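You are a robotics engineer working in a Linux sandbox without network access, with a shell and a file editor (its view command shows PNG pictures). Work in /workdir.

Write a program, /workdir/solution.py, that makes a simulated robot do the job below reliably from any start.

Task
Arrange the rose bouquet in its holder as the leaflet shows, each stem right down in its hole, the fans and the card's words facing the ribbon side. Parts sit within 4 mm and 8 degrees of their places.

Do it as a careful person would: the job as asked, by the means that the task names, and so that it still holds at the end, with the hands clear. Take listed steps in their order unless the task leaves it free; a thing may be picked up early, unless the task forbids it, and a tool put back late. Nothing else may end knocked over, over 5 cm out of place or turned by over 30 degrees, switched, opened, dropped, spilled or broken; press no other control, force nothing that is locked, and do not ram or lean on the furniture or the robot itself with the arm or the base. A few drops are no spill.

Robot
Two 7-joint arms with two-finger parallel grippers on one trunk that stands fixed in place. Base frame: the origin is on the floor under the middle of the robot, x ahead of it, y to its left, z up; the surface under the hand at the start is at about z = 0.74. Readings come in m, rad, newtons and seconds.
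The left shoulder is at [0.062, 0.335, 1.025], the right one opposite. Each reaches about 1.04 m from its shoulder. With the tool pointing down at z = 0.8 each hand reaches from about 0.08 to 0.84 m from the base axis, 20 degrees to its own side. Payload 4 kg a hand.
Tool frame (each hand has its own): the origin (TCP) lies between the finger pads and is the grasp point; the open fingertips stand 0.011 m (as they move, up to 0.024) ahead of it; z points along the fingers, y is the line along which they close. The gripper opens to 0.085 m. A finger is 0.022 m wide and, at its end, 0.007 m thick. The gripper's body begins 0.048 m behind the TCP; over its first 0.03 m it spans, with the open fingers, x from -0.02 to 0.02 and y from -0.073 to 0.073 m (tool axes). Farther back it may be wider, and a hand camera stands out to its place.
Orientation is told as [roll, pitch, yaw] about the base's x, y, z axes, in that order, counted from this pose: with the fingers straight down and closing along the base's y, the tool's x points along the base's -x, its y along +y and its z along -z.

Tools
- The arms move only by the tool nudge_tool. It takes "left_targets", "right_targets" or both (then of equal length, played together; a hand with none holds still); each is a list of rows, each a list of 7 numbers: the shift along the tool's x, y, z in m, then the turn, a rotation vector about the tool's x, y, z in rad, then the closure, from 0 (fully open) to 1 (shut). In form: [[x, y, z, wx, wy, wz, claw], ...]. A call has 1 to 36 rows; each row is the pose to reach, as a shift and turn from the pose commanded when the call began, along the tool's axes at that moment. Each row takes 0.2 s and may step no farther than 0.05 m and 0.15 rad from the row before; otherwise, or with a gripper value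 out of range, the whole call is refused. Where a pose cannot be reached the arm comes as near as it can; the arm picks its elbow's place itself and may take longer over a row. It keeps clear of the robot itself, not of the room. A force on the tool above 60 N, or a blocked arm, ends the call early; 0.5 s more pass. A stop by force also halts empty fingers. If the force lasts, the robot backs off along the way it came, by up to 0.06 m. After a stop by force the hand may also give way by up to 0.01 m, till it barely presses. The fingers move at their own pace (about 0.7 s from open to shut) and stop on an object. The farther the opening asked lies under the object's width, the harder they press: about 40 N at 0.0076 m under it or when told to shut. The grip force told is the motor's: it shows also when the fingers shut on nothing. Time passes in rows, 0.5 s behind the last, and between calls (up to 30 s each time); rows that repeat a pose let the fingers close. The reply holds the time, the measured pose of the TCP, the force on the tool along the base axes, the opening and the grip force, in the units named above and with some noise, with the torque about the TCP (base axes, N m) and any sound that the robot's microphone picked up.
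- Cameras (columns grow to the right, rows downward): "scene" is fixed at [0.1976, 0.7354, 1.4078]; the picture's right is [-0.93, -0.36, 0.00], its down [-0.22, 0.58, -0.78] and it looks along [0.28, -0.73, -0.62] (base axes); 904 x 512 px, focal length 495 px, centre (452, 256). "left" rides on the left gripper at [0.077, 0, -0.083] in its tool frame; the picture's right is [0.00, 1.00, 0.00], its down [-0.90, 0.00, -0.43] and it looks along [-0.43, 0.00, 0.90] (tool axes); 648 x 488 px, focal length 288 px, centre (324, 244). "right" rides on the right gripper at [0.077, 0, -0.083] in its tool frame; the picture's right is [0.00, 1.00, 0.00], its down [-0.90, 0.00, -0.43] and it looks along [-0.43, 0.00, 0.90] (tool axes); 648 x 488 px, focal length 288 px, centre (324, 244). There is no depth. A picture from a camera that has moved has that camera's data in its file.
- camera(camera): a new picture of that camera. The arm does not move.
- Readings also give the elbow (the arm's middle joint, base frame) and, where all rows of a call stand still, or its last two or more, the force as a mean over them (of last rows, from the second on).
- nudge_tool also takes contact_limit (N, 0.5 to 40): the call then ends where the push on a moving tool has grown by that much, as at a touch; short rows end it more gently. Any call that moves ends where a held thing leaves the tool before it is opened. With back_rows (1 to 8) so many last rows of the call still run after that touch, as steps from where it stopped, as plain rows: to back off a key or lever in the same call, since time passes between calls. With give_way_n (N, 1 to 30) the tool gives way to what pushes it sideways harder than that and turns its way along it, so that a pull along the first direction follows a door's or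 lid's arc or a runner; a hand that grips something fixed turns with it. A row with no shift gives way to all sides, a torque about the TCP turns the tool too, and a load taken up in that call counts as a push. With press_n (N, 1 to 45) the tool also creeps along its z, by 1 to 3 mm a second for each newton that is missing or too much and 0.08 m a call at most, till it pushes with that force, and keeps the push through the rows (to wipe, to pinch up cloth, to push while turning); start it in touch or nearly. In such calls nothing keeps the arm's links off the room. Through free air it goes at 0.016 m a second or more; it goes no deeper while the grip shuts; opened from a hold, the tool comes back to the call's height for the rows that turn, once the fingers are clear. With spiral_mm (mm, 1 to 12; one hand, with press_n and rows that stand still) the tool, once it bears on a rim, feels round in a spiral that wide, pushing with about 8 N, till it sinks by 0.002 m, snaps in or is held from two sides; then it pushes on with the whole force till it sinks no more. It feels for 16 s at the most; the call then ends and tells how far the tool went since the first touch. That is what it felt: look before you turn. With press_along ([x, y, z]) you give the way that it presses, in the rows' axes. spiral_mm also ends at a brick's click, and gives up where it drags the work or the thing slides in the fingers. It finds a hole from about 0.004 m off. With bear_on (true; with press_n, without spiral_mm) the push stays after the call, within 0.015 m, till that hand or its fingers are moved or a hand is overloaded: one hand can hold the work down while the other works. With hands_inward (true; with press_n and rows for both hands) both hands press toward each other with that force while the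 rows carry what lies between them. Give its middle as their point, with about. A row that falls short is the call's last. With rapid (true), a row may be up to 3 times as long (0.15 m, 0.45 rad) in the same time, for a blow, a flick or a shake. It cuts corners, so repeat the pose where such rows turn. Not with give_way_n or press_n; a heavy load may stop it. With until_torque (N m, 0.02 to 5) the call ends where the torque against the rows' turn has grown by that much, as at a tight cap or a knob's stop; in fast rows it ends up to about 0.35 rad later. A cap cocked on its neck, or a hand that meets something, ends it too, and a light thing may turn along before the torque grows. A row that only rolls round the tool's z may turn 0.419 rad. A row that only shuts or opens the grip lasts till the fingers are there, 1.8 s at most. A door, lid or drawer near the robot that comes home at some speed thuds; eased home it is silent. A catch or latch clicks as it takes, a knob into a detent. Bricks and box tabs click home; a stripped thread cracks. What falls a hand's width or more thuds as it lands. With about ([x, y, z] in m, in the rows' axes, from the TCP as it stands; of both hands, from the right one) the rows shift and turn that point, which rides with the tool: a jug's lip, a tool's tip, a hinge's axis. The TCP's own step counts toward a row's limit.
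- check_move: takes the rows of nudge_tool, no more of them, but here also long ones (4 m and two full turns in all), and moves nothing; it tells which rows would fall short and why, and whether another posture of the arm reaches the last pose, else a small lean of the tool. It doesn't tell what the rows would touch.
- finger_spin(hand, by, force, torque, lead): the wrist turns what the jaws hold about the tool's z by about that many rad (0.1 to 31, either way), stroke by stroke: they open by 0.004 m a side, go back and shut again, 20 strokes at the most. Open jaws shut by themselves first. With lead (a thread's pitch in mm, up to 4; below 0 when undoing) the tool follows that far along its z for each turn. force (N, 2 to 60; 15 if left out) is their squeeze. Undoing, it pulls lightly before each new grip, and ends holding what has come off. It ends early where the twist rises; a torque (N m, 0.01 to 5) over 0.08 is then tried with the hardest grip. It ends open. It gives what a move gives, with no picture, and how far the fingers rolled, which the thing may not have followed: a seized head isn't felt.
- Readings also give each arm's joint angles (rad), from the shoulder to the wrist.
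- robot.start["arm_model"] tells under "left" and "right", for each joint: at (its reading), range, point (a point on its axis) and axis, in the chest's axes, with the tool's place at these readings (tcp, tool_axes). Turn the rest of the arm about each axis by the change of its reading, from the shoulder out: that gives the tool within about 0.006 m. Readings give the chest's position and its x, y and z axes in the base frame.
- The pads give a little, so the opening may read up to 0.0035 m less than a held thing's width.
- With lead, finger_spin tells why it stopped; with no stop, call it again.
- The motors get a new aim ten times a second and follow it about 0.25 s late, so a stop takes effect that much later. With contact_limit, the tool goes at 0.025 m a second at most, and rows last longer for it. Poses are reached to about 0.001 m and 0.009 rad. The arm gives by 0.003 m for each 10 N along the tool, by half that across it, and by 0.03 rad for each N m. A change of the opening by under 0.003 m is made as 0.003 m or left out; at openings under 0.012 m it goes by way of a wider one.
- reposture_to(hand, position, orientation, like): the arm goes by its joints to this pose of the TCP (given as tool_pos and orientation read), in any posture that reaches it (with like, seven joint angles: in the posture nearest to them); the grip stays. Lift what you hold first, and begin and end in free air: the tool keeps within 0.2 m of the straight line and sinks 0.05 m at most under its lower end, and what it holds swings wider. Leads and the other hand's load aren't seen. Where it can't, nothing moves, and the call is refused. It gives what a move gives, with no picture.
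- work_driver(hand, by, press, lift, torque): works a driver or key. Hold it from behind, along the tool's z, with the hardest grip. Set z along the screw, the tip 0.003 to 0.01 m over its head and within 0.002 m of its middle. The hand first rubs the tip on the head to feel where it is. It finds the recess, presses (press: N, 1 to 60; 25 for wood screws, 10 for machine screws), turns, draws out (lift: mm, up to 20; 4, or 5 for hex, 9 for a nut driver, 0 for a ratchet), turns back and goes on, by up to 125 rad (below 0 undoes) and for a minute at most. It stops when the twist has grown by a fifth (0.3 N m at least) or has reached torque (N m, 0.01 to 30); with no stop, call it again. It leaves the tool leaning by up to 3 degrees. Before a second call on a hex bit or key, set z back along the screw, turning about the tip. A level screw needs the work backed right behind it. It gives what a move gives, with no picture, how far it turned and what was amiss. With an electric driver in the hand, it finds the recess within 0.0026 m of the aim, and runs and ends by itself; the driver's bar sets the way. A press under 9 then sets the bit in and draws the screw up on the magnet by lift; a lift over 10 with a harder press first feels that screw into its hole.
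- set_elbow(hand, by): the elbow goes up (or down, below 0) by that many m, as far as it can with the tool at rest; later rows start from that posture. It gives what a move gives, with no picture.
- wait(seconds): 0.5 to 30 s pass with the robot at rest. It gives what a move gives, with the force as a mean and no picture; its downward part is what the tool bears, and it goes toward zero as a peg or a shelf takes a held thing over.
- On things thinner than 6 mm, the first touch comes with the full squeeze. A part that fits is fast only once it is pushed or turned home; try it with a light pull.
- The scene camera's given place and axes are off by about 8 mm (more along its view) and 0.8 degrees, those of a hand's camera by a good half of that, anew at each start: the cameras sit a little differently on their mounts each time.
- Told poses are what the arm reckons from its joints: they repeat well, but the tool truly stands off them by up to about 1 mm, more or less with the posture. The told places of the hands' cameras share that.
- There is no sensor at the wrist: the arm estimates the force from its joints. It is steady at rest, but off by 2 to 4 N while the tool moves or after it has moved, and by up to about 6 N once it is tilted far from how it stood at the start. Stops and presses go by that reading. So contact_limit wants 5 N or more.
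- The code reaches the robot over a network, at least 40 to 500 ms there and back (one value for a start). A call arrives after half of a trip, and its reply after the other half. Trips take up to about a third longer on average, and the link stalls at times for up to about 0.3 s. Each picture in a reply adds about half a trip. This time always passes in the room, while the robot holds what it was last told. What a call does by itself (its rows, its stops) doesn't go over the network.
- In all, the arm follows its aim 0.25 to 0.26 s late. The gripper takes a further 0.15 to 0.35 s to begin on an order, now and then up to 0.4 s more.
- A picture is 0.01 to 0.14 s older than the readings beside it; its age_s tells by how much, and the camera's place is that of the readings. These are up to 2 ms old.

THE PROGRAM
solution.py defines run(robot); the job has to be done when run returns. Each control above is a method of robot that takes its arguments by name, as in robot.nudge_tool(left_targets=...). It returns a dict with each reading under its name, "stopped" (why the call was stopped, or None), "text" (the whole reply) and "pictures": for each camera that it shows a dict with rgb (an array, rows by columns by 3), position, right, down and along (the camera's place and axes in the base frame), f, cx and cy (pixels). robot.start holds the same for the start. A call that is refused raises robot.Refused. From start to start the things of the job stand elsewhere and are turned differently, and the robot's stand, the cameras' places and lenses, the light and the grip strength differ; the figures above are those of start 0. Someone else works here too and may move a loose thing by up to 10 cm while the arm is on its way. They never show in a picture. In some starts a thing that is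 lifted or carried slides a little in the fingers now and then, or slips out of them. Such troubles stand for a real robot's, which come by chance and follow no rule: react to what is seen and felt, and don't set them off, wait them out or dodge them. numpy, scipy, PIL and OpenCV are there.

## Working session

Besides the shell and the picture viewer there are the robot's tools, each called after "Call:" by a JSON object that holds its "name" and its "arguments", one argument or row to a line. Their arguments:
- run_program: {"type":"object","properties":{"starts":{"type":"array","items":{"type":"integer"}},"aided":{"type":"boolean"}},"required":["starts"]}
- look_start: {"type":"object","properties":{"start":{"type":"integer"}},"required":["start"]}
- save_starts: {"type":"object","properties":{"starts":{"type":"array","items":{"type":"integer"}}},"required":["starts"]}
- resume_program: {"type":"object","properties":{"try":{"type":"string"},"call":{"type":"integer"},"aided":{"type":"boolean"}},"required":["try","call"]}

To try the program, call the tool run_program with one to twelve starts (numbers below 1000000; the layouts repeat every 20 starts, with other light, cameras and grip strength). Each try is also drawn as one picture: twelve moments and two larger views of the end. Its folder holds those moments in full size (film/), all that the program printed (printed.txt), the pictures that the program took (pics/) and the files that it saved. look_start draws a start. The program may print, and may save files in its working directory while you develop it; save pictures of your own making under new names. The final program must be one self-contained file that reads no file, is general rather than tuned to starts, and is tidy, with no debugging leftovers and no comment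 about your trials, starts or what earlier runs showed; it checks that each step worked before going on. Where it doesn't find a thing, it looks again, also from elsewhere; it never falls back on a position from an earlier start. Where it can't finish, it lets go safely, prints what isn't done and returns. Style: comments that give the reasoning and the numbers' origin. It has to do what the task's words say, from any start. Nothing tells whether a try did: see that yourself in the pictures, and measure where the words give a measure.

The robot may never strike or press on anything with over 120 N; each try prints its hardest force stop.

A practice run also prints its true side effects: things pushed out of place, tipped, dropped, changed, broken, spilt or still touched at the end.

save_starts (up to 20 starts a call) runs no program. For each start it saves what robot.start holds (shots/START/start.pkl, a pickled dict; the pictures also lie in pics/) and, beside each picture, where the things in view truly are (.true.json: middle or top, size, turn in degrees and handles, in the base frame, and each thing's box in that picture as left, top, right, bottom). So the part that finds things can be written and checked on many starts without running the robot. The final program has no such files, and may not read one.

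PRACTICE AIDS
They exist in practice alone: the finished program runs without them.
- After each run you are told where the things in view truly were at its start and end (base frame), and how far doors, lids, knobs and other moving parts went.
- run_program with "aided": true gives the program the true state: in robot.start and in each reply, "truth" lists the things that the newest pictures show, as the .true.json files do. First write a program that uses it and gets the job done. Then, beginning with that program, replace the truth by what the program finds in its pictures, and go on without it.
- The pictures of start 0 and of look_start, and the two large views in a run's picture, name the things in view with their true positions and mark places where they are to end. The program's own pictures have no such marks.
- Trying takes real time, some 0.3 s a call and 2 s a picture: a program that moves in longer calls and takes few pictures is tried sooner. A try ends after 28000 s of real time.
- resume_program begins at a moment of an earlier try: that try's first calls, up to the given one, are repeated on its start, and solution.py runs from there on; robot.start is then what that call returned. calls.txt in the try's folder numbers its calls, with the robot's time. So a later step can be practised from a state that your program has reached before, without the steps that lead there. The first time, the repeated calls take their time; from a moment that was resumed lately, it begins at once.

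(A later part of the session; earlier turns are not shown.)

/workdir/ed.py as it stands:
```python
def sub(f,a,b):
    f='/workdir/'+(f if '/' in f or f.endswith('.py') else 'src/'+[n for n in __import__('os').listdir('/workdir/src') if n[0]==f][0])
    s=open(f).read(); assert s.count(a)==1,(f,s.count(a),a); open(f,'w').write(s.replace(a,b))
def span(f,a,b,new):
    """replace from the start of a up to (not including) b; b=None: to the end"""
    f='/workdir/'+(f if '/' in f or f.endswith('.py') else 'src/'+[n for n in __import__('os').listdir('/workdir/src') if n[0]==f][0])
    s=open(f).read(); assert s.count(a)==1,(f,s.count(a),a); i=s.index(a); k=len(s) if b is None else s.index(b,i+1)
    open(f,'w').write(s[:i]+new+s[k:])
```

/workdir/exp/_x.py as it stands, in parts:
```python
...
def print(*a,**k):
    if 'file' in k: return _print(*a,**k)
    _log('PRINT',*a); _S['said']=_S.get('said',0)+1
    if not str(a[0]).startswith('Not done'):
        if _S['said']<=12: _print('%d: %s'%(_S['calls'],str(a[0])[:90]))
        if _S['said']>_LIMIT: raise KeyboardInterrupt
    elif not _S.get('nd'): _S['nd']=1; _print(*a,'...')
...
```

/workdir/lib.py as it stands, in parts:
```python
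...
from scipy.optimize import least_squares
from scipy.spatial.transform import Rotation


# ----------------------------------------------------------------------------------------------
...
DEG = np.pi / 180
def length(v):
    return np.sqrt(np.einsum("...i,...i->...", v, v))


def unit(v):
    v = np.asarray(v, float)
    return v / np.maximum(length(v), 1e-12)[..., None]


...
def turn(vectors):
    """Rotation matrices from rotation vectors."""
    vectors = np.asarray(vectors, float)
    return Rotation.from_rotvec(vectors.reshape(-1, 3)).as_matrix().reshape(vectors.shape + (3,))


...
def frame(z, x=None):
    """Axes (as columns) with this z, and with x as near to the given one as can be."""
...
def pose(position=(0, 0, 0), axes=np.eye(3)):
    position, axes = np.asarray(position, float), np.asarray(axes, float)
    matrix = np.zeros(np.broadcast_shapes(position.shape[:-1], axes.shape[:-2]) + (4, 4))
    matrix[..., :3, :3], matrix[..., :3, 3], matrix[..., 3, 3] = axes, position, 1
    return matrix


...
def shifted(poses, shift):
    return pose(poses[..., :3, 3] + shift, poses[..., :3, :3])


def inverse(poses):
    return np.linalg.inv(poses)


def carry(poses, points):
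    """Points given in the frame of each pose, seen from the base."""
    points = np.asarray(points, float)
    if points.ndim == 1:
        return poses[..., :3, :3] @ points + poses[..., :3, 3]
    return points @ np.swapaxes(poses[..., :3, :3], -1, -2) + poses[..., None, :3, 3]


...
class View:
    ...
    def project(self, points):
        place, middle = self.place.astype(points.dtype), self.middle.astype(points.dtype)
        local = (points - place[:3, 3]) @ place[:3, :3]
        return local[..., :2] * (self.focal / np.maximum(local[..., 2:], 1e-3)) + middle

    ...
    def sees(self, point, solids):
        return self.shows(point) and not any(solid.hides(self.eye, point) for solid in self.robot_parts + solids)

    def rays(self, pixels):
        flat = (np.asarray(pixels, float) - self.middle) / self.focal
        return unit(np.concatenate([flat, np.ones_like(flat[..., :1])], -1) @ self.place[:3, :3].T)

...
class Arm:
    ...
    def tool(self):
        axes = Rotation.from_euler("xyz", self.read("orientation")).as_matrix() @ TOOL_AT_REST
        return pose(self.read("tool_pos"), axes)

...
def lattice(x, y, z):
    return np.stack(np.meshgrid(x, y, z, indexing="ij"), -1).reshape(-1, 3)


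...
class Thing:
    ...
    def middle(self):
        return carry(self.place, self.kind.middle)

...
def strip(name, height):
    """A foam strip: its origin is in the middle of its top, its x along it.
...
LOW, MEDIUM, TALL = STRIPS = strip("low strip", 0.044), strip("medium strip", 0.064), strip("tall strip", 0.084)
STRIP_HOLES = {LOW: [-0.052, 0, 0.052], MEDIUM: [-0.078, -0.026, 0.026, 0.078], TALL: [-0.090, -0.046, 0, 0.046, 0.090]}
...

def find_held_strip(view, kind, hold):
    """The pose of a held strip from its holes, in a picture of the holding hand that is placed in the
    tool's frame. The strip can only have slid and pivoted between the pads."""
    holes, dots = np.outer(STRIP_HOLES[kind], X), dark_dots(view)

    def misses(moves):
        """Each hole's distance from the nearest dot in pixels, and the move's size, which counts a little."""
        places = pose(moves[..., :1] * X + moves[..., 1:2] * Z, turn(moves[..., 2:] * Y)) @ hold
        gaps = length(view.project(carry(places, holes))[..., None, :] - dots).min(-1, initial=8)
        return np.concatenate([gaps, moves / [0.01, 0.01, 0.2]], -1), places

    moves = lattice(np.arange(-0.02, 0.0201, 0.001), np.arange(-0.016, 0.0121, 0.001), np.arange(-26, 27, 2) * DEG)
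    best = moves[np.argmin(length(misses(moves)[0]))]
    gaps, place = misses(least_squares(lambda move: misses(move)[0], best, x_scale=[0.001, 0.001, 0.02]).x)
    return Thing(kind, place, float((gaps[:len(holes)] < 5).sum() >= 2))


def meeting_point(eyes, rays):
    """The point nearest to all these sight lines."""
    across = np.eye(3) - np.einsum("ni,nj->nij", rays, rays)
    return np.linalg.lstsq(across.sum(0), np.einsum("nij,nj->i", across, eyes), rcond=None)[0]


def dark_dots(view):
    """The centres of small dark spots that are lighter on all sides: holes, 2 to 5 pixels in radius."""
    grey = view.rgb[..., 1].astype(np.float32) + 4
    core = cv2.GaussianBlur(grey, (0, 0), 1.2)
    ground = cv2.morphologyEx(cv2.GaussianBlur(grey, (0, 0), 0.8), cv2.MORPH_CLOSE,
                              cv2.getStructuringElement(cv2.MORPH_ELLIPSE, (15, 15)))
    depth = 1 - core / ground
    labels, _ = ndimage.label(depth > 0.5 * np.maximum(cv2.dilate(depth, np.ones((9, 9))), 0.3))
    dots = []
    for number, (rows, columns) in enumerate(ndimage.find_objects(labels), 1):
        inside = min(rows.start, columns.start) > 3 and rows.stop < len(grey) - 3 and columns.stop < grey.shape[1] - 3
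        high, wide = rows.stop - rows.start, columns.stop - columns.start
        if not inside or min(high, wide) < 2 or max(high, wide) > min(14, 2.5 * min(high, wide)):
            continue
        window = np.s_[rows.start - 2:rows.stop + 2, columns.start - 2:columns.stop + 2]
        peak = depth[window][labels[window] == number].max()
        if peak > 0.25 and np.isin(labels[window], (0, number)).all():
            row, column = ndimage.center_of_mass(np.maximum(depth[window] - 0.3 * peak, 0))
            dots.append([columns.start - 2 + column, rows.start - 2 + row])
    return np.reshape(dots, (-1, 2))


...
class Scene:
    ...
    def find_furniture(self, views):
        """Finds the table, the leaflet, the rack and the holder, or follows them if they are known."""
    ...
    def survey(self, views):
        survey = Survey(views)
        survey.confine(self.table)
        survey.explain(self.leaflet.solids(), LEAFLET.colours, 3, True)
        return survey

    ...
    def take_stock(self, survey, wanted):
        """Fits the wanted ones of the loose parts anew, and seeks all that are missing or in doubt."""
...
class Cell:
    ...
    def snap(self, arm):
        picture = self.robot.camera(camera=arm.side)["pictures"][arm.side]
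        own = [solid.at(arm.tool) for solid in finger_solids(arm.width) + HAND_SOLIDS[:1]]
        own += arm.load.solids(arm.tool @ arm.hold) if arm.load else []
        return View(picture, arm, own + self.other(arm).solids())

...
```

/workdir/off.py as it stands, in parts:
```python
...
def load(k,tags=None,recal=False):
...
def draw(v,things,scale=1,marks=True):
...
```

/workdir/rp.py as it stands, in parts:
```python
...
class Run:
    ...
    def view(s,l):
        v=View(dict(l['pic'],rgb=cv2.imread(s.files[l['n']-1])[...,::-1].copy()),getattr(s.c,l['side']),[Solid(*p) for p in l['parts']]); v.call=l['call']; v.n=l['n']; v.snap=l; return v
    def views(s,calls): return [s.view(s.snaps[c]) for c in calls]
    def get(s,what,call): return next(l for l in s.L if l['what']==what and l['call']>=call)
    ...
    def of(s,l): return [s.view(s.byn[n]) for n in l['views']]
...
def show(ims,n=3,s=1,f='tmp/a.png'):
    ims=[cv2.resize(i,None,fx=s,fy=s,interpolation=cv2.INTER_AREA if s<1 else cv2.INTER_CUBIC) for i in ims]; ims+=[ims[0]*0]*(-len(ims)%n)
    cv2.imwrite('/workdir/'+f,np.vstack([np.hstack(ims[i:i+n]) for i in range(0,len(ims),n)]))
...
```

View /workdir/start0/pics/000_scene.png

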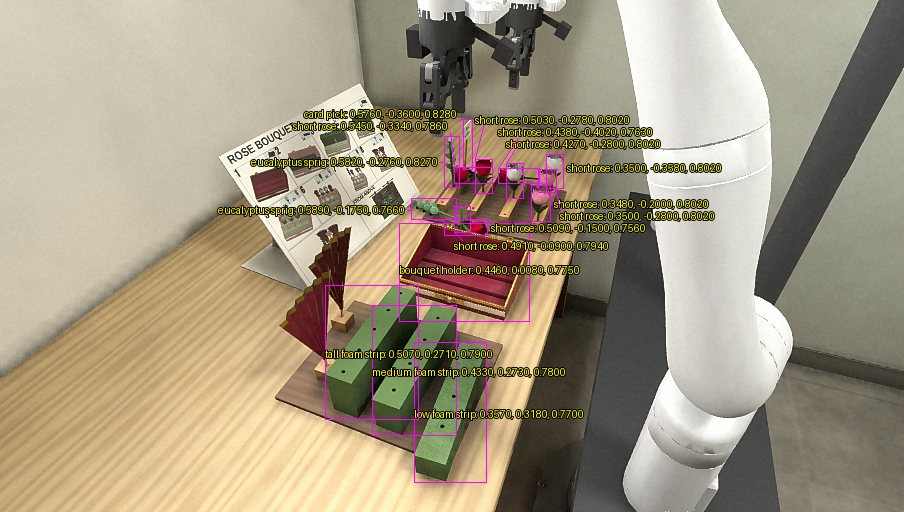

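```bash
cd /workdir && cat t7.py off.py t2.py ed.py pics.py; ls runs | tail -30; du -sh runs; df -h . | tail -1
```

```text
from t4 import *
def stream(f):
    out=[]
    with open(f,'rb') as h:
        while True:
            try: out.append(pickle.load(h))
            except Exception: return out
if __name__=='__main__':
    L=stream('runs/016_start28/log.pkl')
    st=[l for l in L if l['what']=='choose'][-1]['state']
    print(st['furn'][0])
    ims=[]
    for k in (8,0,3,5):
        s=pickle.load(open(f'shots/{k}/start.pkl','rb')); ims.append(bgr(s['pictures']['scene']['rgb']))
    cv2.imwrite('tmp/a.png',np.vstack([np.hstack(ims[:2]),np.hstack(ims[2:])]))
import os; os.environ['OPENBLAS_NUM_THREADS']='1'
import pickle,sys,time,json,glob,subprocess
subprocess.run([sys.executable,'/workdir/build.py','lib'])
from lib import *
from mont import mont
np.set_printoptions(precision=4,suppress=True,linewidth=170)
class FakeRobot:
    def __init__(s,k=0): s.start=pickle.load(open(f'/workdir/shots/{k%20}/start.pkl','rb'))
def load(k,tags=None,recal=False):
    f=sorted(glob.glob(f'/workdir/runs/0[01][9012]_start{k}/log.pkl'))[-1]
    L=pickle.load(open(f,'rb')); cell=Cell(FakeRobot(k)); V={}
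    T=[]
    for l in L:
        v=View(l['pic'],getattr(cell,l['side']),[x.at(l['tool']) for x in finger_solids(l['width'])+HAND_SOLIDS[:1]]); V.setdefault(l['tag'],[]).append(v)
        for t in l['truth']:
            if not any(o['name']==t['name'] and np.abs(np.subtract(o['centre'],t['centre'])).max()<0.006 for o in T): T.append(t)
    c=f.replace('log.pkl','mount.pkl')
    if recal or not os.path.exists(c):
        n=(calibrate(cell.left,V['L']+V['HL']),calibrate(cell.right,V['R']+V['HR']+V['R2'])) if k<20 else (calibrate(cell.left,V['L']),calibrate(cell.right,V['R']))
        print('matches',n)
        pickle.dump((cell.left.mount,cell.right.mount),open(c,'wb'))
    cell.left.mount,cell.right.mount=pickle.load(open(c,'rb'))
    balance(cell.left,V['L']);balance(cell.right,V['R'])
    return cell,V,T
def bgr(a): return np.ascontiguousarray(a[...,::-1])

def draw(v,things,scale=1,marks=True):
    im=cv2.resize(bgr(v.rgb),None,fx=scale,fy=scale,interpolation=cv2.INTER_CUBIC)
    for t in things:
        for m in t.kind.marks:
            w,p=m.weight,m.points
            for u in (v.project(carry(t.place,p))+0.5)*scale-0.5:
                if abs(u).max()<5000: cv2.circle(im,tuple(np.round(u*16).astype(int)),12,(255,255,0) if w>0 else (255,0,255),-1,cv2.LINE_AA,4)
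    return im
from off import *
ks=[int(a) for a in sys.argv[1:]]
for k in ks:
    cell,V,T=load(k); t0=time.process_time()
    views=V['R']+V['L']; sc=Scene(); sc.find_furniture(views); sc.take_stock(sc.survey(views),[])
    out=[]
    for t in [sc.holder]+sc.loose:
        nm=t.kind.name.split(); key={'holder':'holder','rose':'rose','strip':nm[0],'card':'card','sprig':'euc','fan':'fan'}[nm[-1]]
        c=carry(t.place,{'holder':0.035}.get(key,-t.kind.size/2 if nm[-1]=='strip' else t.kind.size/2)*Z)
        tr=min([x for x in T if key in x['name']],key=lambda x:length(c-x['centre']),default=None)
        if tr is None or key=='fan': 
            if t.score<0.6: out.append(f'{key} {t.score:.2f}')
            continue
        e=length(c-tr['centre'])*1000; dt=np.arccos(min(1,t.axis[2]))/DEG-tr['tilt']
        if e>4 or abs(dt)>5 or t.score<0.5: out.append(f"{'**' if e>6 or abs(dt)>8 else ''}{nm[0][:3]}{tr['tilt']}:{e:.1f}/{dt:.0f}/{t.score:.2f}")
    miss=collections.Counter(s.kind.name for s in sc.slots); miss.subtract(t.kind.name for t in sc.loose)
    print(k,' '.join(out),'MISSING' if +miss else '',dict(+miss),round(time.process_time()-t0))
    pickle.dump([(t.kind.name,t.place,t.score,t.standing) for t in [sc.table,sc.leaflet,sc.rack,sc.holder]+sc.loose],open(f'tmp/found{k}.pkl','wb'))
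def sub(f,a,b):
    f='/workdir/'+(f if '/' in f or f.endswith('.py') else 'src/'+[n for n in __import__('os').listdir('/workdir/src') if n[0]==f][0])
    s=open(f).read(); assert s.count(a)==1,(f,s.count(a),a); open(f,'w').write(s.replace(a,b))
def span(f,a,b,new):
    """replace from the start of a up to (not including) b; b=None: to the end"""
    f='/workdir/'+(f if '/' in f or f.endswith('.py') else 'src/'+[n for n in __import__('os').listdir('/workdir/src') if n[0]==f][0])
    s=open(f).read(); assert s.count(a)==1,(f,s.count(a),a); i=s.index(a); k=len(s) if b is None else s.index(b,i+1)
    open(f,'w').write(s[:i]+new+s[k:])
"""pics.py RUN call... [-c x0,y0,x1,y1] [-n cols] [-s scale]: montage of the pictures of these calls -> tmp/a.png"""
import sys,glob,cv2,numpy as np
a=sys.argv[1:]; opt={}
for f in ('-c','-n','-s'):
    if f in a: i=a.index(f); opt[f]=a[i+1]; del a[i:i+2]
ims=[]
run=a[0]
for c in a[1:]:
    if 'start' in c: run=c; continue
    calls=[l.split() for l in open(f'/workdir/runs/{run}/calls.txt')]
    n=sum(1 for l in calls if l[0].isdigit() and int(l[0])<=int(c) and 'camera' in l)
    fs=[f for f in sorted(glob.glob(f'/workdir/runs/{run}/pics/*.png')) if not f.split('/')[-1].startswith('000')]
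    fs.sort(key=lambda f:int(f.split('/')[-1].split('_')[0])); im=cv2.imread(fs[n-1])
    if '-c' in opt: x0,y0,x1,y1=map(int,opt['-c'].split(',')); im=im[y0:y1,x0:x1]
    s=float(opt.get('-s',1)); im=cv2.resize(im,None,fx=s,fy=s,interpolation=cv2.INTER_CUBIC if s>1 else cv2.INTER_AREA)
    cv2.putText(im,c,(3,14),0,0.5,(0,255,255)); ims.append(im)
n=int(opt.get('-n',4)); ims+=[ims[0]*0]*(-len(ims)%n)
cv2.imwrite('/workdir/tmp/a.png',np.vstack([np.hstack(ims[i:i+n]) for i in range(0,len(ims),n)]))
012_start28
012_start29
013_start15
013_start24
014_start25
014_start28
014_start30
015_start25
015_start28
016_start28
016_start30
017_start28
018_start31
018_start33
018_start34
018_start40
018_start41
018_start44
019_start31
019_start33
019_start34
019_start40
019_start41
019_start44
020_start51
020_start53
020_start54
020_start62
020_start64
020_start71
3.5G	runs
/dev/vda        252G  5.0G   77G   7% /
```

```bash
cd /workdir && for r in 019_start31 019_start34 019_start33 019_start41; do echo $r; grep -n "gauge_strip" runs/$r/trace.txt | cut -c1-170 | head -14; done
```

```text
019_start31
45:  97  154.3  < gauge_strip tip [15.   0.  15.8] tilt [23.  0.] low s@[0.272 0.431 0.858] t23 s0.00 err[-0.2 -5.6 17.5] tt1 [0.2s]
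66: 122  203.6  < gauge_strip tip [ 2.5  0.  -5.9] tilt [-1.9  0. ] low s@[0.386 0.711 0.826] t2 s0.00 err[ 1.3 -3.5 -4.6] tt0 [0.1s]
70: 127  213.3   < gauge_strip tip [ 0.5  0.  -4.3] tilt [-1.4  0. ] low s@[0.371 0.034 0.91 ] t0 s0.00 err[-1.8  0.3 -2.9] tt2 [0.2s]
74: 133  228.7   < gauge_strip tip [-1.4  0.  -1.5] tilt [0.4 0. ] low s@[0.372 0.034 0.815] t2 s0.00 err[ 0.9  0.1 -0.2] tt2 [0.2s]
98: 169  300.1  < gauge_strip tip [ 0.4  0.  -2. ] tilt [0. 0.] mediu@[0.368 0.444 0.849] t0 s0.00 err[ 0.5  0.8 -0.1] tt0 [0.2s]
101: 173  306.6   < gauge_strip tip [-0.6  0.  -1.1] tilt [0.3 0. ] mediu@[0.374 0.083 0.878] t1 s0.00 err[1.1 0.1 0.8] tt0 [0.2s]
129: 213  390.6  < gauge_strip tip [ 1.1  0.  -2.4] tilt [-0.3  0. ] tall @[0.44  0.428 0.857] t0 s0.00 err[ 0.2 -0.9 -1.1] tt0 [0.2s]
132: 217  396.3   < gauge_strip tip [-0.2  0.  -0.9] tilt [-0.  0.] tall @[0.379 0.131 0.887] t0 s0.00 err[ 1.  -0.8 -0.1] tt0 [0.3s]
019_start34
44:  96  136.8  < gauge_strip tip [13.1  0.  18.7] tilt [25.4  0. ] low s@[0.325 0.24  0.86 ] t26 s0.00 err[-0.5  3.4 21.3] tt0 [0.3s]
66: 124  191.8  < gauge_strip tip [-0.8  0.  -0.4] tilt [0.7 0. ] low s@[0.486 0.594 0.831] t1 s0.00 err[-0.9  1.   0.5] tt0 [0.2s]
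70: 131  202.9   < gauge_strip tip [-0.9  0.  -1.2] tilt [-0.  0.] low s@[0.422 0.008 0.867] t0 s0.00 err[-0.8 -0.2 -1.2] tt0 [0.2s]
95: 168  269.0  < gauge_strip tip [-0.1  0.  -0.5] tilt [0. 0.] mediu@[0.411 0.315 0.849] t0 s0.00 err[-1.3 -1.3 -0.3] tt0 [0.3s]
98: 172  272.5   < gauge_strip tip [ 0.7  0.  -1.6] tilt [-0.5  0. ] mediu@[0.47  0.009 0.875] t1 s0.00 err[-1.5  1.2 -1.7] tt0 [0.3s]
124: 211  345.8  < gauge_strip tip [ 0.3  0.  -3. ] tilt [1.7 0. ] tall @[0.486 0.315 0.857] t1 s0.00 err[-0.9 -0.5 -0.4] tt1 [0.3s]
127: 215  350.6   < gauge_strip tip [ 0.7  0.  -2.4] tilt [1.8 0. ] tall @[0.52  0.01  0.887] t0 s0.00 err[-1.3 -0.1 -0.7] tt0 [0.4s]
019_start33
43:  97  152.6  < gauge_strip tip [ 2.6  0.  -5.5] tilt [-1.3  0. ] low s@[0.348 0.342 0.833] t2 s0.00 err[-0.3 -4.4 -4.8] tt0 [0.2s]
46: 101  157.1   < gauge_strip tip [ 0.3  0.  -3.7] tilt [-1.1  0. ] low s@[0.411 0.089 0.868] t0 s0.00 err[-1.3 -1.2 -3.7] tt2 [0.2s]
019_start41
43:  97  128.0  < gauge_strip tip [ 3.9  0.  -4.9] tilt [-2.2  0. ] low s@[0.386 0.246 0.834] t3 s0.00 err[-1.9 -4.8 -4.7] tt0 [0.2s]
46: 103  135.9   < gauge_strip tip [  5.1   0.  -10.3] tilt [-3.5  0. ] low s@[ 0.477 -0.058  0.862] t1 s0.00 err[ 1.9  6.4 -8. ] tt2 [0.3s]
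51: 110  151.6   < gauge_strip tip [ 1.7  0.  -3.9] tilt [6.5 0. ] low s@[ 0.475 -0.065  0.819] t10 s0.00 err[ 0.1  0.7 -1.2] tt10 [0.2s]
76: 150  220.0  < gauge_strip tip [ 1.1  0.  -4.3] tilt [-1.3  0. ] mediu@[0.459 0.231 0.847] t1 s0.00 err[-0.4 -2.7 -3. ] tt0 [0.2s]
79: 156  229.2   < gauge_strip tip [-1.1  0.  -1.4] tilt [0.1 0. ] mediu@[ 0.522 -0.079  0.88 ] t2 s0.00 err[-0.4 -0.5  0.2] tt2 [0.3s]
103: 193  292.4  < gauge_strip tip [  5.6   0.  -11.3] tilt [-3.9  0. ] tall @[0.529 0.206 0.849] t4 s0.00 err[ -1.6  -8.8 -10.7] tt0 [0.3s]
106: 199  301.6   < gauge_strip tip [-1.8  0.   0.2] tilt [0.2 0. ] tall @[ 0.567 -0.101  0.899] t4 s0.00 err[-1.1 -1.1  1.1] tt4 [0.4s]
```

```bash
cd /workdir && python3 pics.py 019_start31 97 122 169 213 019_start41 110 193 -n 3 -s 0.7
```

```text
(no output)
```

View /workdir/tmp/a.png

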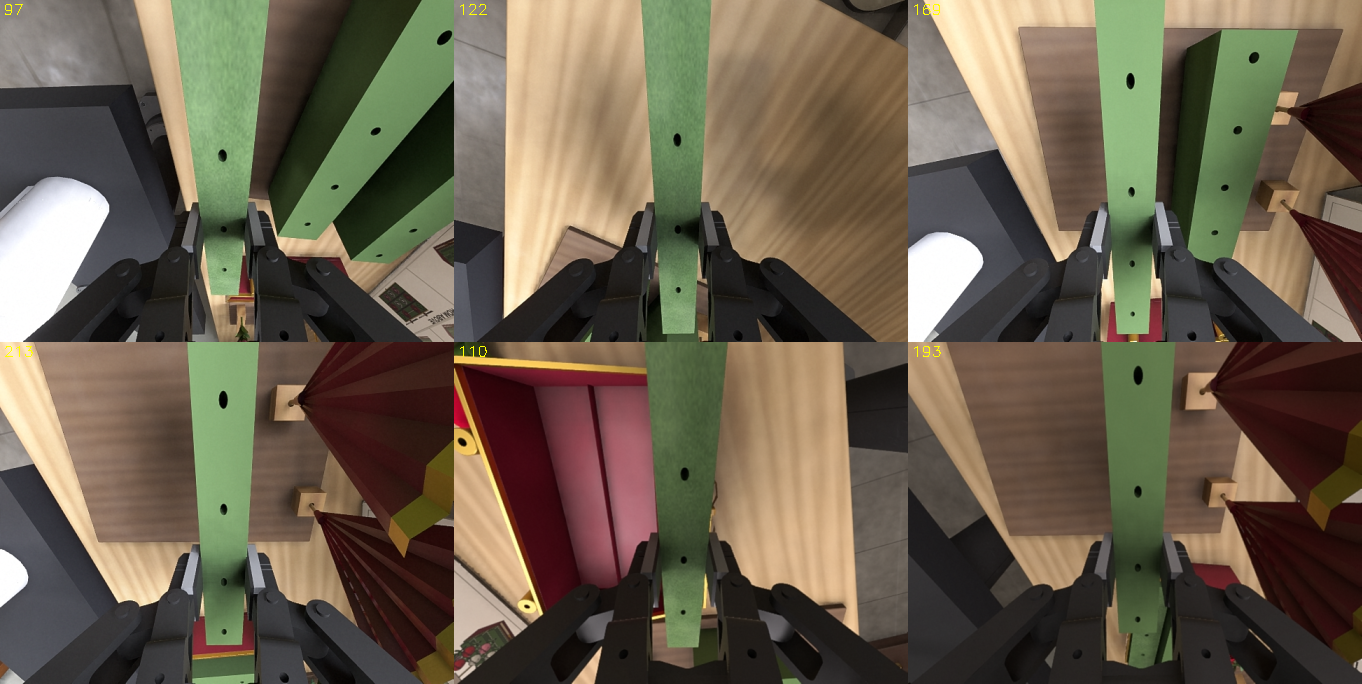

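```bash
cd /workdir && cat > /tmp/e1.py <<'EOF'
from ed import *
span('e','def find_held_strip','def meeting_point','''def held_strip_axis(view):
    """The direction of a held strip: that in which the two edges of its top run together."""
    light = np.log(cv2.GaussianBlur(view.rgb, (0, 0), 1).astype(np.float32) + 12)
    rows, planes = np.arange(0, 400, 3), []
    for side in (-1, 1):
        columns = int(view.middle[0]) + side * np.arange(12, 150)
        steps = length(np.gradient(light[rows][:, columns], axis=1))
        first = np.argmax(steps > 0.07, 1)[:, None]
        weights = steps ** 2 * (np.abs(np.arange(len(columns)) - first - 1) <= 3) + 1e-9
        edge = weights @ columns / weights.sum(1)
        line = siegelslopes(edge, rows)
        on_line = np.argsort(np.abs(np.polyval(line, rows) - edge))[:len(rows) * 2 // 3]
        line = np.polyfit(rows[on_line], edge[on_line], 1)
        planes.append(np.cross(*view.rays([[np.polyval(line, row), row] for row in (0, 400)])))
    return unit(np.cross(*planes))


def find_held_strip(view, kind, hold):
    """The pose of a held strip, from a picture of the holding hand that is placed in the tool's frame.
    The strip can only have pivoted and slid between the pads; its holes tell how far it slid."""
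    holes, dots, axis = np.outer(STRIP_HOLES[kind], X), dark_dots(view, 25), held_strip_axis(view)
    pitched = pose(axes=turn(np.arctan(np.cross(hold[:3, 0], axis)[1] / (hold[:3, 0] @ axis)) * Y)) @ hold

    def misses(slides):
        """Each hole's distance from the nearest dot in pixels, and the slide, which counts a little."""
        places = shifted(pitched, slides[..., :1] * X + slides[..., 1:] * Z)
        gaps = length(view.project(carry(places, holes))[..., None, :] - dots).min(-1, initial=8)
        return np.concatenate([gaps, slides / 0.01], -1), places

    slides = lattice(np.arange(-0.024, 0.0241, 0.001), np.arange(-0.016, 0.0161, 0.001), 0)[:, :2]
    best = slides[np.argmin(length(misses(slides)[0]))]
    gaps, place = misses(least_squares(lambda slide: misses(slide)[0], best, x_scale=0.001).x)
    return Thing(kind, place, float((gaps[:len(holes)] < 5).sum() >= 2))


''')
sub('e','''def dark_dots(view):
    """The centres of small dark spots that are lighter on all sides: holes, 2 to 5 pixels in radius."""''','''def dark_dots(view, largest=15):
    """The centres of dark spots that are lighter on all sides and under so many pixels across: holes."""''')
sub('e','cv2.MORPH_ELLIPSE, (15, 15)','cv2.MORPH_ELLIPSE, (largest, largest)')
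sub('e','min(14, 2.5 * min(high, wide))','min(largest - 1, 2.5 * min(high, wide))')
sub('a','from scipy.spatial.transform import Rotation\n','from scipy.spatial.transform import Rotation\nfrom scipy.stats import siegelslopes\n')
EOF
PYTHONPATH=. python3 /tmp/e1.py
cat > a2.py <<'EOF'
from rp import *
import re
for name in ['018_start31','018_start33','018_start34','018_start40','018_start41','018_start44','019_start31','019_start33','019_start34','019_start40','019_start41','019_start44']:
    r=Run(name); slant=0; out=[]
    for line in open(f'runs/{name}/trace.txt'):
        m=re.search(r'slant (-?\d+)',line)
        if m: slant=int(m[1])
        if '< gauge_strip' in line:
            c=int(line.split()[0]); kind={'low s':LOW,'mediu':MEDIUM,'tall ':TALL}[line.split('@')[0][-5:]]
            v=r.views([c])[0]; tool=v.snap['tools'][v.snap['side']]; v.told=inverse(tool)@v.told
            g=min([g for g in kind.grips if g.final and round(np.arctan2(-g.place[0,2],-g.place[2,2])/DEG)==slant],key=lambda g:g.cost)
            f=find_held_strip(v,kind,inverse(g.place)); P=tool@f.place; cen=carry(P,-kind.size/2*Z)
            tr=min([x for x in v.snap['truth'] if kind.name.split()[0] in x['name']],key=lambda x:length(cen-x['centre']))
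            e=(cen-tr['centre'])*1000@P[:3,:3]
            out.append(f"{c}:{e[0]:.0f},{e[2]:.0f} t{np.arccos(min(1,P[2,2]))/DEG:.0f}/{tr['tilt']}"+('' if f.certain else '!!'))
    print(name,' | '.join(out))
EOF
python3 a2.py
```

```text
018_start31 
018_start33 
018_start34 
018_start40 
018_start41 
018_start44 
019_start31 97:-0,-0 t0/1 | 122:-1,-0 t0/0 | 127:-0,-1 t2/2 | 133:-0,-1 t2/2 | 169:-0,-1 t0/0 | 173:0,-0 t0/0 | 213:47,-2 t0/0 | 217:46,-2 t0/0
019_start33 97:1,-2 t0/0 | 101:1,-3 t1/2
019_start34 96:2,-1 t0/0 | 124:-0,-0 t1/0 | 131:1,-2 t1/0 | 168:-0,-2 t0/0 | 172:-0,-0 t0/0 | 211:-32,-11 t7/1 | 215:-31,-9 t11/0
019_start40 96:-0,-1 t0/0 | 100:-1,-1 t0/0 | 139:0,-2 t1/0 | 143:-1,-1 t0/0 | 182:-33,-10 t8/0 | 186:-14,20 t33/1
019_start41 97:0,0 t0/0 | 103:-1,0 t3/2 | 110:1,-1 t10/10 | 150:1,-1 t1/0 | 156:-1,0 t2/2 | 193:47,-3 t0/0 | 199:47,-3 t3/4
019_start44 
```

```bash
cd /workdir && python3 - <<'EOF'
from ed import *
sub('a2.py',"g=min([g for g in kind.grips if g.final and round(np.arctan2(-g.place[0,2],-g.place[2,2])/DEG)==slant],key=lambda g:g.cost)",
"tr=min([x for x in v.snap['truth'] if kind.name.split()[0] in x['name']],key=lambda x:length(tool[:3,3]-x['centre'])); g=min([g for g in kind.grips if g.final and round(np.arctan2(-g.place[0,2],-g.place[2,2])/DEG)==slant],key=lambda g:length(carry(tool@inverse(g.place),-kind.size/2*Z)-tr['centre']))")
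sub('a2.py',"'018_start31','018_start33','018_start34','018_start40','018_start41','018_start44',","")
sub('a2.py','''+('' if f.certain else '!!'))''','''+('' if f.certain else '!!')+f' [{slant},{g.place[0,3]:.2f}]')''')
EOF
python3 a2.py
```

```text
019_start31 97:-0,-0 t0/1 [-15,-0.00] | 122:-1,-0 t0/0 [0,0.00] | 127:-0,-1 t2/2 [0,0.00] | 133:-0,-1 t2/2 [0,0.00] | 169:-0,-1 t0/0 [0,0.00] | 173:0,-0 t0/0 [0,0.00] | 213:-0,-0 t0/0 [0,0.04] | 217:-0,-1 t0/0 [0,0.04]
019_start33 97:1,-2 t0/0 [0,0.00] | 101:1,-3 t1/2 [0,0.00]
019_start34 96:2,-1 t0/0 [-15,-0.00] | 124:-0,-0 t1/0 [0,0.00] | 131:1,-2 t1/0 [0,0.00] | 168:-0,-2 t0/0 [0,0.00] | 172:-0,-0 t0/0 [0,0.00] | 211:12,-10 t7/1 [0,-0.04] | 215:13,-6 t11/0 [0,-0.04]
019_start40 96:-0,-1 t0/0 [0,0.00] | 100:-1,-1 t0/0 [0,0.00] | 139:0,-2 t1/0 [0,0.00] | 143:-1,-1 t0/0 [0,0.00] | 182:10,-4 t8/0 [0,-0.04] | 186:31,23 t33/1 [0,-0.04]
019_start41 97:0,0 t0/0 [0,0.00] | 103:-1,0 t3/2 [0,0.00] | 110:1,-1 t10/10 [0,0.00] | 150:1,-1 t1/0 [0,0.00] | 156:-1,0 t2/2 [0,0.00] | 193:0,-1 t0/0 [0,0.04] | 199:0,-1 t3/4 [0,0.04]
019_start44 
```

```bash
cd /workdir && python3 - <<'EOF'
from ed import *
sub('e','def held_strip_axis(view):','def held_strip_axis(view, hold):')
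sub('e','''    rows, planes = np.arange(0, 400, 3), []
''','''    ends = np.clip(view.project(carry(hold, np.outer([-0.092, 0.092], X)))[:, 1], 0, 420)
    rows, planes = np.linspace(*ends, 130).astype(int), []
''')
sub('e','held_strip_axis(view)\n','held_strip_axis(view, hold)\n')
EOF
python3 a2.py; cat t4.py; cat a1.py
```

```text
019_start31 97:-0,-0 t0/1 [-15,-0.00] | 122:-1,-0 t0/0 [0,0.00] | 127:-0,-1 t2/2 [0,0.00] | 133:-1,-0 t2/2 [0,0.00] | 169:-0,-1 t0/0 [0,0.00] | 173:-0,-0 t0/0 [0,0.00] | 213:-0,-0 t0/0 [0,0.04] | 217:-1,-0 t0/0 [0,0.04]
019_start33 97:1,-1 t0/0 [0,0.00] | 101:1,-3 t1/2 [0,0.00]
019_start34 96:-0,0 t0/0 [-15,-0.00] | 124:0,-1 t0/0 [0,0.00] | 131:1,-2 t1/0 [0,0.00] | 168:-2,0 t1/0 [0,0.00] | 172:-11,-16 t20/0 [0,0.00] | 211:-3,1 t3/1 [0,-0.04] | 215:3,-2 t1/0 [0,-0.04]
019_start40 96:-1,-0 t0/0 [0,0.00] | 100:-1,-0 t0/0 [0,0.00] | 139:0,-1 t0/0 [0,0.00] | 143:-1,-0 t0/0 [0,0.00] | 182:-2,0 t1/0 [0,-0.04] | 186:-12,-20 t15/1 [0,-0.04]
019_start41 97:0,0 t0/0 [0,0.00] | 103:-1,-0 t2/2 [0,0.00] | 110:0,-1 t10/10 [0,0.00] | 150:0,-1 t0/0 [0,0.00] | 156:-1,1 t3/2 [0,0.00] | 193:0,-1 t0/0 [0,0.04] | 199:0,-1 t3/4 [0,0.04]
019_start44 
from off import *
KINDS={k.name:k for k in (RED,PINK,WHITE,EUCALYPTUS,CARD,FAN,LOW,MEDIUM,TALL,HOLDER,RACK,LEAFLET,TABLE_TOP)}
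def setup(k):
    cell=Cell(FakeRobot(k)); sc=cell.scene
    F=[Thing(KINDS[n],p,s,st) for n,p,s,st in pickle.load(open(f'/workdir/tmp/found{k}.pkl','rb'))]
    sc.table,sc.leaflet,sc.rack,sc.holder=F[:4]; sc.loose=F[4:]
    sc.stands=[FAN_STAND.at(t.place) for t in sc.loose if t.kind is FAN]
    return cell,sc
def slant(g): return round(np.arctan2(-g.place[0,2],-g.place[2,2])/DEG)
def setq(arm,q):
    T=arm.forward(q)[0][0]; r=arm.readings; s=arm.side
    r[s+'_joint angles']=np.array(q); r[s+'_tool_pos']=T[:3,3]; r[s+'_orientation']=Rotation.from_matrix(T[:3,:3]@TOOL_AT_REST).as_euler('xyz')
def after(arm,v): setq(arm,arm.converge(shifted(v.tool,v.way_out)[None],arm.converge(v.tool[None],v.posture,10)[0],10)[0][0])
def play(cell,sc,routes=True):
    pl=Planner(cell); out=[]; ids={p:i for i,p in enumerate(sc.loose)}
    for a in (cell.left,cell.right): setq(a,cell.resting_posture(a)); a.follow=(lambda w,a=a:setq(a,w[-1]))
    def go(arm,q,what,**k):
        if routes and not cell.reach(arm,q,**k): out.append('!'+what)
        setq(arm,q)
    for it in range(40):
        if not sc.open_slots(): break
        step=sc.open_slots()[0].step; slots=[s for s in sc.open_slots() if s.step==step]
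        parts=[p for p in sc.loose if any(s.kind is p.kind for s in slots)]
        plan=pl.choose(parts,slots)
        if plan:
            slot,part,arm=plan.slot,plan.part,plan.arm
            if plan.cost>2.0 or slot not in sc.slots: out.append(f"{'' if slot in sc.slots else '~' if part in parts else '~~'}{part.kind.name[:2]}{ids[part]}{'' if part.standing or part.kind in STRIPS else '_'}{'s' if plan.grip.width==STEM else ''}{arm.side[0].upper()}{slant(plan.grip)}:{plan.cost:.1f}")
            arm.readings[arm.side+'_gripper_width']=plan.grip.opening
            go(arm,plan.pick.posture,'pick'); sc.loose.remove(part); arm.load,arm.grip,arm.hold=part,plan.grip,inverse(plan.grip.place); after(arm,plan.pick)
            arm.readings[arm.side+'_gripper_width']=plan.grip.width
            if slot:
                if slot.depth and routes:
                    try:
                        tools,q,lk=pl.station(arm,cell.other(arm),0); go(arm,q,'st'); go(cell.other(arm),lk,'watch',make_way=False)
                    except Setback: out.append('!station')
                v=pl.seats(arm,slot,[arm.grip],[arm.hold])[arm.grip]; new=Thing(part.kind,v.tool@arm.hold,1,True)
            else: v,new=pl.bed(arm,part.middle)
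            go(arm,v.posture,'seat' if slot else 'bed'); after(arm,v); arm.load=None
            if slot in sc.slots: slot.part=new
            else: new.laid=part.laid+1; ids[new]=ids[part]; sc.loose.append(new)
        else:
            slot=slots[0]; part=next((p for p in parts if p.kind is slot.kind),None)
            if part is None: out.append('MISS')
            else:
                gs=[g for g in part.kind.grips if g.final]
                out.append(f"**{part.kind.name[:2]}{ids[part]}"+str([(len(pl.picks(a,part,gs)),len(pl.picks(a,part,part.kind.grips)),len(pl.seats(a,slot,gs,[inverse(g.place) for g in gs]))) for a in (cell.left,cell.right)]).replace(' ',''))
                sc.loose.remove(part)
            slot.part=Thing(slot.kind,sc.goal(slot),1,True)
    return out
if __name__=='__main__':
  for k in map(int,sys.argv[1:]):
    t0=time.process_time(); print(k,' '.join(play(*setup(k))),round(time.process_time()-t0),flush=True)
from rp import *
for n in sys.argv[1:]:
    r=Run(n); l=r.get('stock',0); cell=r.cell(l); V=r.of(l); sc=cell.scene; t0=time.process_time()
    sc.take_stock(sc.survey(V),[])
    print(n,len(sc.loose),[desc(p) for p in sc.loose if p.kind in (FAN,CARD)],time.process_time()-t0)
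```

```bash
cd /workdir && python3 pics.py 019_start34 172 211 019_start40 186 -n 3 -s 0.6
```

```text
(no output)
```

View /workdir/tmp/a.png

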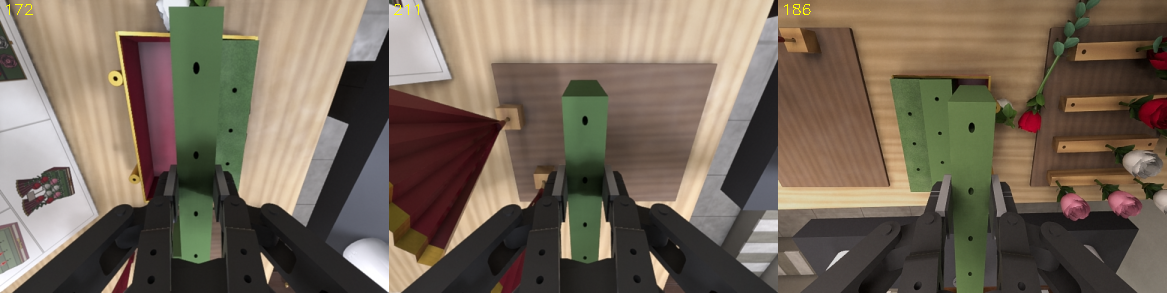

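```bash
cd /workdir && cat > /tmp/e1.py <<'EOF'
from ed import *
span('e','def held_strip_axis','def meeting_point','''def held_strip_pitch(view, hold):
    """How far a held strip has pivoted, from the way the two edges of its top run together. None if
    they are not symmetric: an edge can get lost against another strip."""
    light = np.log(cv2.GaussianBlur(view.rgb, (0, 0), 1).astype(np.float32) + 12)
    ends = view.project(carry(hold, np.outer([-0.092, 0.092], X)))
    rows, edges = np.linspace(*np.clip(ends[:, 1], 0, 420), 130).astype(int), []
    for side in (-1, 1):
        columns = int(view.middle[0]) + side * np.arange(12, 150)
        steps = length(np.gradient(light[rows][:, columns], axis=1))
        first = np.argmax(steps > 0.07, 1)[:, None]
        weights = steps ** 2 * (np.abs(np.arange(len(columns)) - first - 1) <= 3) + 1e-9
        edge = weights @ columns / weights.sum(1)
        misses = np.abs(np.polyval(siegelslopes(edge, rows), rows) - edge)
        on_line = misses <= max(1, np.median(misses))
        ends = np.polyval(np.polyfit(rows[on_line], edge[on_line], 1), rows[[0, -1]])
        edges.append(view.rays(np.column_stack([ends, rows[[0, -1]]])))
    axis = unit(np.cross(np.cross(*edges[0]), np.cross(*edges[1])))
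    if np.abs(edges[0] + edges[1])[:, 1].max() > 0.025 or abs(axis[1]) > 0.02:
        return None
    return np.arctan(np.cross(hold[:3, 0], axis)[1] / (hold[:3, 0] @ axis))


def find_held_strip(view, kind, hold):
    """The pose of a held strip from its holes and edges, in a picture of the holding hand that is
    placed in the tool's frame. The strip can only have slid and pivoted between the pads."""
    holes, dots, pitch = np.outer(STRIP_HOLES[kind], X), dark_dots(view, 25), held_strip_pitch(view, hold)
    likely, spread = ([0, 0, 0], [0.01, 0.01, 0.15]) if pitch is None else ([0, 0, pitch], [0.01, 0.01, 0.03])

    def misses(moves):
        """Each hole's distance from the nearest dot in pixels, and how unlikely the move is."""
        places = pose(moves[..., :1] * X + moves[..., 1:2] * Z, turn(moves[..., 2:] * Y)) @ hold
        gaps = length(view.project(carry(places, holes))[..., None, :] - dots).min(-1, initial=8)
        return np.concatenate([gaps, (moves - likely) / spread], -1), places

    moves = lattice(np.arange(-0.02, 0.0201, 0.001), np.arange(-0.016, 0.0121, 0.001), np.arange(-30, 31, 2) * DEG)
    best = moves[np.argmin(length(misses(moves)[0]))]
    gaps, place = misses(least_squares(lambda move: misses(move)[0], best, x_scale=[0.001, 0.001, 0.02]).x)
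    return Thing(kind, place, float((gaps[:len(holes)] < 5).sum() >= 2))


''')
sub('a2.py',"f' [{slant},{g.place[0,3]:.2f}]')","('' if held_strip_pitch(v,inverse(g.place)) is not None else ' N'))")
EOF
PYTHONPATH=. python3 /tmp/e1.py; python3 a2.py
```

```text
019_start31 97:-0,-0 t0/1 N | 122:0,-2 t1/0 | 127:-0,-1 t1/2 | 133:-0,-1 t2/2 | 169:-1,-0 t0/0 | 173:0,-0 t0/0 N | 213:-0,-0 t0/0 | 217:-1,-0 t0/0
019_start33 97:1,-1 t0/0 N | 101:0,-2 t1/2 N
019_start34 96:-6,21 t26/0 N | 124:0,-1 t0/0 N | 131:0,-1 t0/0 N | 168:-0,-1 t0/0 N | 172:1,-2 t1/0 N | 211:-0,-0 t1/1 N | 215:1,-1 t0/0 N
019_start40 96:-1,-0 t0/0 | 100:-1,-0 t0/0 | 139:-0,-1 t0/0 | 143:-1,-1 t0/0 | 182:-0,-1 t0/0 | 186:-1,-0 t0/1 N
019_start41 97:0,0 t0/0 N | 103:0,-1 t1/2 N | 110:-0,-0 t10/10 N | 150:1,-1 t1/0 N | 156:-0,-0 t2/2 N | 193:3,-5 t2/0 N | 199:-1,0 t4/4 N
019_start44 
```

```bash
cd /workdir && sed -i 's/^    if np.abs(edges\[0\] + edges\[1\])/    print(((edges[0]+edges[1])[:,1]*1e3).round(),round(axis[1]*1e3),end=" ")#DBG\n&/' src/e_survey.py && sed -i "s/('' if held_strip_pitch(v,inverse(g.place)) is not None else ' N')/''/" a2.py && python3 a2.py | cut -d_ -f1; sed -i '/#DBG/d' src/e_survey.py
```

```text
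[-32.  -5.] 4 [-19. -11.] 0 [-23. -15.] -1 [-22. -10.] 1 [-21.  -9.] 2 [-28.  -9.] 4 [-13. -11.] -2 [-16. -12.] -1 019
[-132.  -66.] 4 [-130.  -64.] 6 019
[40. 17.] 1 [35. 20.] 0 [33. 19.] 1 [33. 22.] 2 [189. -19.] -38 [34. 22.] 3 [34. 22.] 2 019
[-8. -7.] -1 [-10. -11.] -3 [-14.  -3.] 2 [-14.  -7.] 0 [ -4. -11.] -7 [-46.  -5.] 12 019
[37. 23.] 2 [35. 25.] 3 [46. 17.] -2 [37. 26.] 3 [35. 26.] 3 [35. 28.] 4 [33. 31.] 6 019
019
```

```bash
cd /workdir && python3 - <<'EOF'
from ed import *
sub('e',"if np.abs(edges[0] + edges[1])[:, 1].max() > 0.025 or abs(axis[1]) > 0.02:","if abs(axis[1]) > 0.01:")
sub('e',"they are not symmetric: an edge","they don't run along the pads: an edge")
EOF
python3 a2.py
```

```text
019_start31 97:-0,-0 t0/1 | 122:0,-2 t1/0 | 127:-0,-1 t1/2 | 133:-0,-1 t2/2 | 169:-1,-0 t0/0 | 173:0,-0 t0/0 | 213:-0,-0 t0/0 | 217:-1,-0 t0/0
019_start33 97:1,-1 t0/0 | 101:0,-2 t1/2
019_start34 96:-1,1 t1/0 | 124:1,-1 t0/0 | 131:1,-2 t1/0 | 168:-1,-1 t0/0 | 172:1,-2 t1/0 | 211:-1,-0 t2/1 | 215:1,-1 t0/0
019_start40 96:-1,-0 t0/0 | 100:-1,-0 t0/0 | 139:-0,-1 t0/0 | 143:-1,-1 t0/0 | 182:-0,-1 t0/0 | 186:-1,-0 t0/1
019_start41 97:0,0 t0/0 | 103:0,-1 t2/2 | 110:-0,-0 t10/10 | 150:1,-1 t1/0 | 156:-0,-0 t2/2 | 193:2,-3 t1/0 | 199:-1,0 t4/4
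019_start44 
```

```bash
cd /workdir && cat > ev.py <<'EOF'
from rp import *
def truth_of(views):
    T=[]
    for v in views:
        for t in v.snap['truth']:
            if not any(o['name']==t['name'] and np.abs(np.subtract(o['centre'],t['centre'])).max()<0.006 for o in T): T.append(t)
    return T
def data(n):
    if n.isdigit():
        cell,V,T=load(int(n)); return V['R']+V['L'],T
    r=Run(n); V=r.of(r.get('stock',0)); return V,truth_of(V)
def report(sc,T):
    out=[]
    for t in [sc.holder]+sc.loose:
        nm=t.kind.name.split(); key={'holder':'holder','rose':'rose','strip':nm[0],'card':'card','sprig':'euc','fan':'fan'}[nm[-1]]
        c=carry(t.place,{'holder':0.035}.get(key,-t.kind.size/2 if nm[-1]=='strip' else t.kind.size/2)*Z)
        tr=min([x for x in T if key in x['name']],key=lambda x:length(c-x['centre']),default=None)
        if tr is None or key=='fan':
            if t.score<0.7: out.append(f'{key} {t.score:.2f}')
            continue
        e=length(c-tr['centre'])*1000; dt=np.arccos(min(1,t.axis[2]))/DEG-tr['tilt']
        if e>5 or abs(dt)>6 or t.score<0.5: out.append(f"{'**' if e>11 or abs(dt)>12 else ''}{nm[0][:3]}{tr['tilt']}:{e:.0f}/{dt:.0f}/{t.score:.2f}"+(f'@{t.middle.round(2)}'.replace(' ',',') if e>11 else ''))
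    miss=collections.Counter(s.kind.name for s in sc.slots); miss.subtract(t.kind.name for t in sc.loose)
    return ' '.join(out)+(' MISSING '+str(list((+miss).elements())) if +miss else '')
if __name__=='__main__':
  for n in sys.argv[1:]:
    V,T=data(n); t0=time.process_time(); sc=Scene()
    try: sc.find_furniture(V); sc.take_stock(sc.survey(V),[])
    except Setback as e: print(n,e); continue
    print(n,report(sc,T),round(time.process_time()-t0),flush=True)
    pickle.dump([(t.kind.name,t.place,t.score,t.standing) for t in [sc.table,sc.leaflet,sc.rack,sc.holder]+sc.loose],open(f'tmp/found{n.split("start")[-1]}.pkl','wb'))
EOF
cat p2.sh; cat > par.sh <<'EOF'
#!/bin/bash
# par.sh script args... : two processes, sorted output
s=$1; shift; a=(); b=(); i=0
for x in "$@"; do if ((i++%2)); then b+=($x); else a+=($x); fi; done
python3 $s "${a[@]}" > tmp/p1.txt 2>&1 & sleep 2; python3 $s "${b[@]}" > tmp/p2.txt 2>&1; wait; cat tmp/p1.txt tmp/p2.txt | sort -s -k1,1
EOF
chmod +x par.sh; time ./par.sh ev.py $(seq 10 29) 019_start{31,33,34,40,41,44} 020_start{51,53,54,62,64,71}
```

```text
#!/bin/bash
# p2.sh script args... : run halves in parallel
s=$1; shift; n=$(( ($#+1)/2 )); a=("$@")
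python3 $s ${a[@]:0:$n} > tmp/o1.txt 2>&1 & sleep 1; python3 $s ${a[@]:$n} > tmp/o2.txt 2>&1; wait; cat tmp/o1.txt tmp/o2.txt
019_start31 **red88:16/-16/0.97@[,0.61,-0.15,,0.76] MISSING ['card'] 12
019_start33 whi84:6/-1/0.77 13
019_start34 hol0:1/0/0.48 euc92:7/1/0.78 12
019_start40  MISSING ['white rose'] 12
019_start41  13
019_start44 hol0:2/0/0.49 euc92:7/0/0.93 12
020_start51 the holder is not to be seen
020_start53 euc79:8/1/0.83 12
020_start54 hol0:2/0/0.38 **tal0:44/82/0.88@[0.41,0.32,0.77] **med0:121/24/0.69@[0.33,0.25,0.79] **low0:117/180/0.76@[0.41,0.32,0.75] **euc92:587/13/0.96@[0.5,,0.38,0.81] 16
020_start62 euc88:6/2/0.92 13
020_start64 **whi83:44/36/0.88@[,0.32,-0.53,,0.77] 12
020_start71 hol0:2/0/0.37 euc92:5/1/0.93 **red85:45/5/0.94@[,0.62,-0.12,,0.76] MISSING ['card'] 12
10  10
11 **red88:14/-13/0.92@[,0.61,-0.15,,0.76] MISSING ['card'] 10
12  10
13 euc79:6/1/0.90 10
14 euc92:6/2/0.81 10
15 euc92:7/2/0.79 10
16  10
17 **euc75:30/4/0.85@[,0.7,,-0.1,,,0.76] **euc75:34/-18/0.76@[,0.69,-0.11,,0.81] MISSING ['red rose'] 10
18 **red3:53/107/0.67@[,0.37,-0.43,,0.84] MISSING ['red rose'] 10
19 hol0:2/0/0.39 tal0:7/0/0.94 med0:7/0/0.89 low0:7/0/0.90 **euc2:196/85/0.81@[,0.53,-0.16,,0.76] whi89:7/1/0.93 **whi101:21/-21/0.97@[,0.52,-0.15,,0.77] 10
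20  MISSING ['white rose'] 12
21 whi87:5/-4/0.97 13
22 fan 0.65 fan 0.68 12
23 hol0:0/0/0.43 12
24  12
25 pin2:5/8/0.89 whi2:2/11/0.61 whi2:5/7/0.73 13
26 euc92:7/2/0.92 euc92:5/-3/0.92 whi89:5/-7/0.95 12
27 hol0:1/0/0.47 red170:8/-1/0.48 12
28 red148:9/-0/0.61 13
29 low10:3/-8/0.80 13
real	3m16.787s
user	6m20.349s
sys	0m2.193s
```

```bash
cd /workdir && cat > crop.py <<'EOF'
from ev import *
def crops(V,p,half=50,s=2,n=5,things=(),extra=None,most=10):
    ims=[]
    for k,v in sorted(enumerate(V),key=lambda kv:length(kv[1].eye-p)):
        if v.sees(np.array(p,float),[]) and len(ims)<most:
            u=np.round(v.project(np.array(p,float))).astype(int)
            im=draw(v,things,s) if extra is None else cv2.resize(extra(k,v),None,fx=s,fy=s)
            im=cv2.copyMakeBorder(im,*[half*s]*4,cv2.BORDER_CONSTANT); im=im[u[1]*s:(u[1]+2*half)*s,u[0]*s:(u[0]+2*half)*s].copy()
            cv2.putText(im,str(k),(2,12),0,0.45,(0,255,255)); ims.append(im)
    return ims+[ims[0]*0]*(-len(ims)%n)
EOF
cat > /tmp/a.py <<'EOF'
from crop import *
V,T=data('019_start31'); c=[t for t in T if 'card' in t['name']][0]; print(c)
a=crops(V,np.array(c['centre'])+0.05*Z,40,2,8,most=8)
V,T=data('019_start40'); b=crops(V,[0.491,-0.09,0.78],40,2,8,most=8)
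V,T=data('019_start31'); d=crops(V,[0.61,-0.15,0.76],40,2,8,most=8)
V,T=data('020_start64'); e=crops(V,[0.33,-0.5,0.76],40,2,8,most=8)
show(a+b+d+e,8)
EOF
PYTHONPATH=. python3 /tmp/a.py
```

```text
Traceback (most recent call last):
  File "/tmp/a.py", line 1, in <module>
    from crop import *
  File "/workdir/crop.py", line 1, in <module>
    from ev import *
  File "/workdir/ev.py", line 1, in <module>
    from rp import *
  File "/workdir/rp.py", line 1, in <module>
    from t7 import *
  File "/workdir/t7.py", line 1, in <module>
    from t4 import *
  File "/workdir/t4.py", line 1, in <module>
    from off import *
  File "/workdir/off.py", line 4, in <module>
    from lib import *
  File "/workdir/lib.py", line 7, in <module>
    import cv2
ModuleNotFoundError: No module named 'cv2'
```

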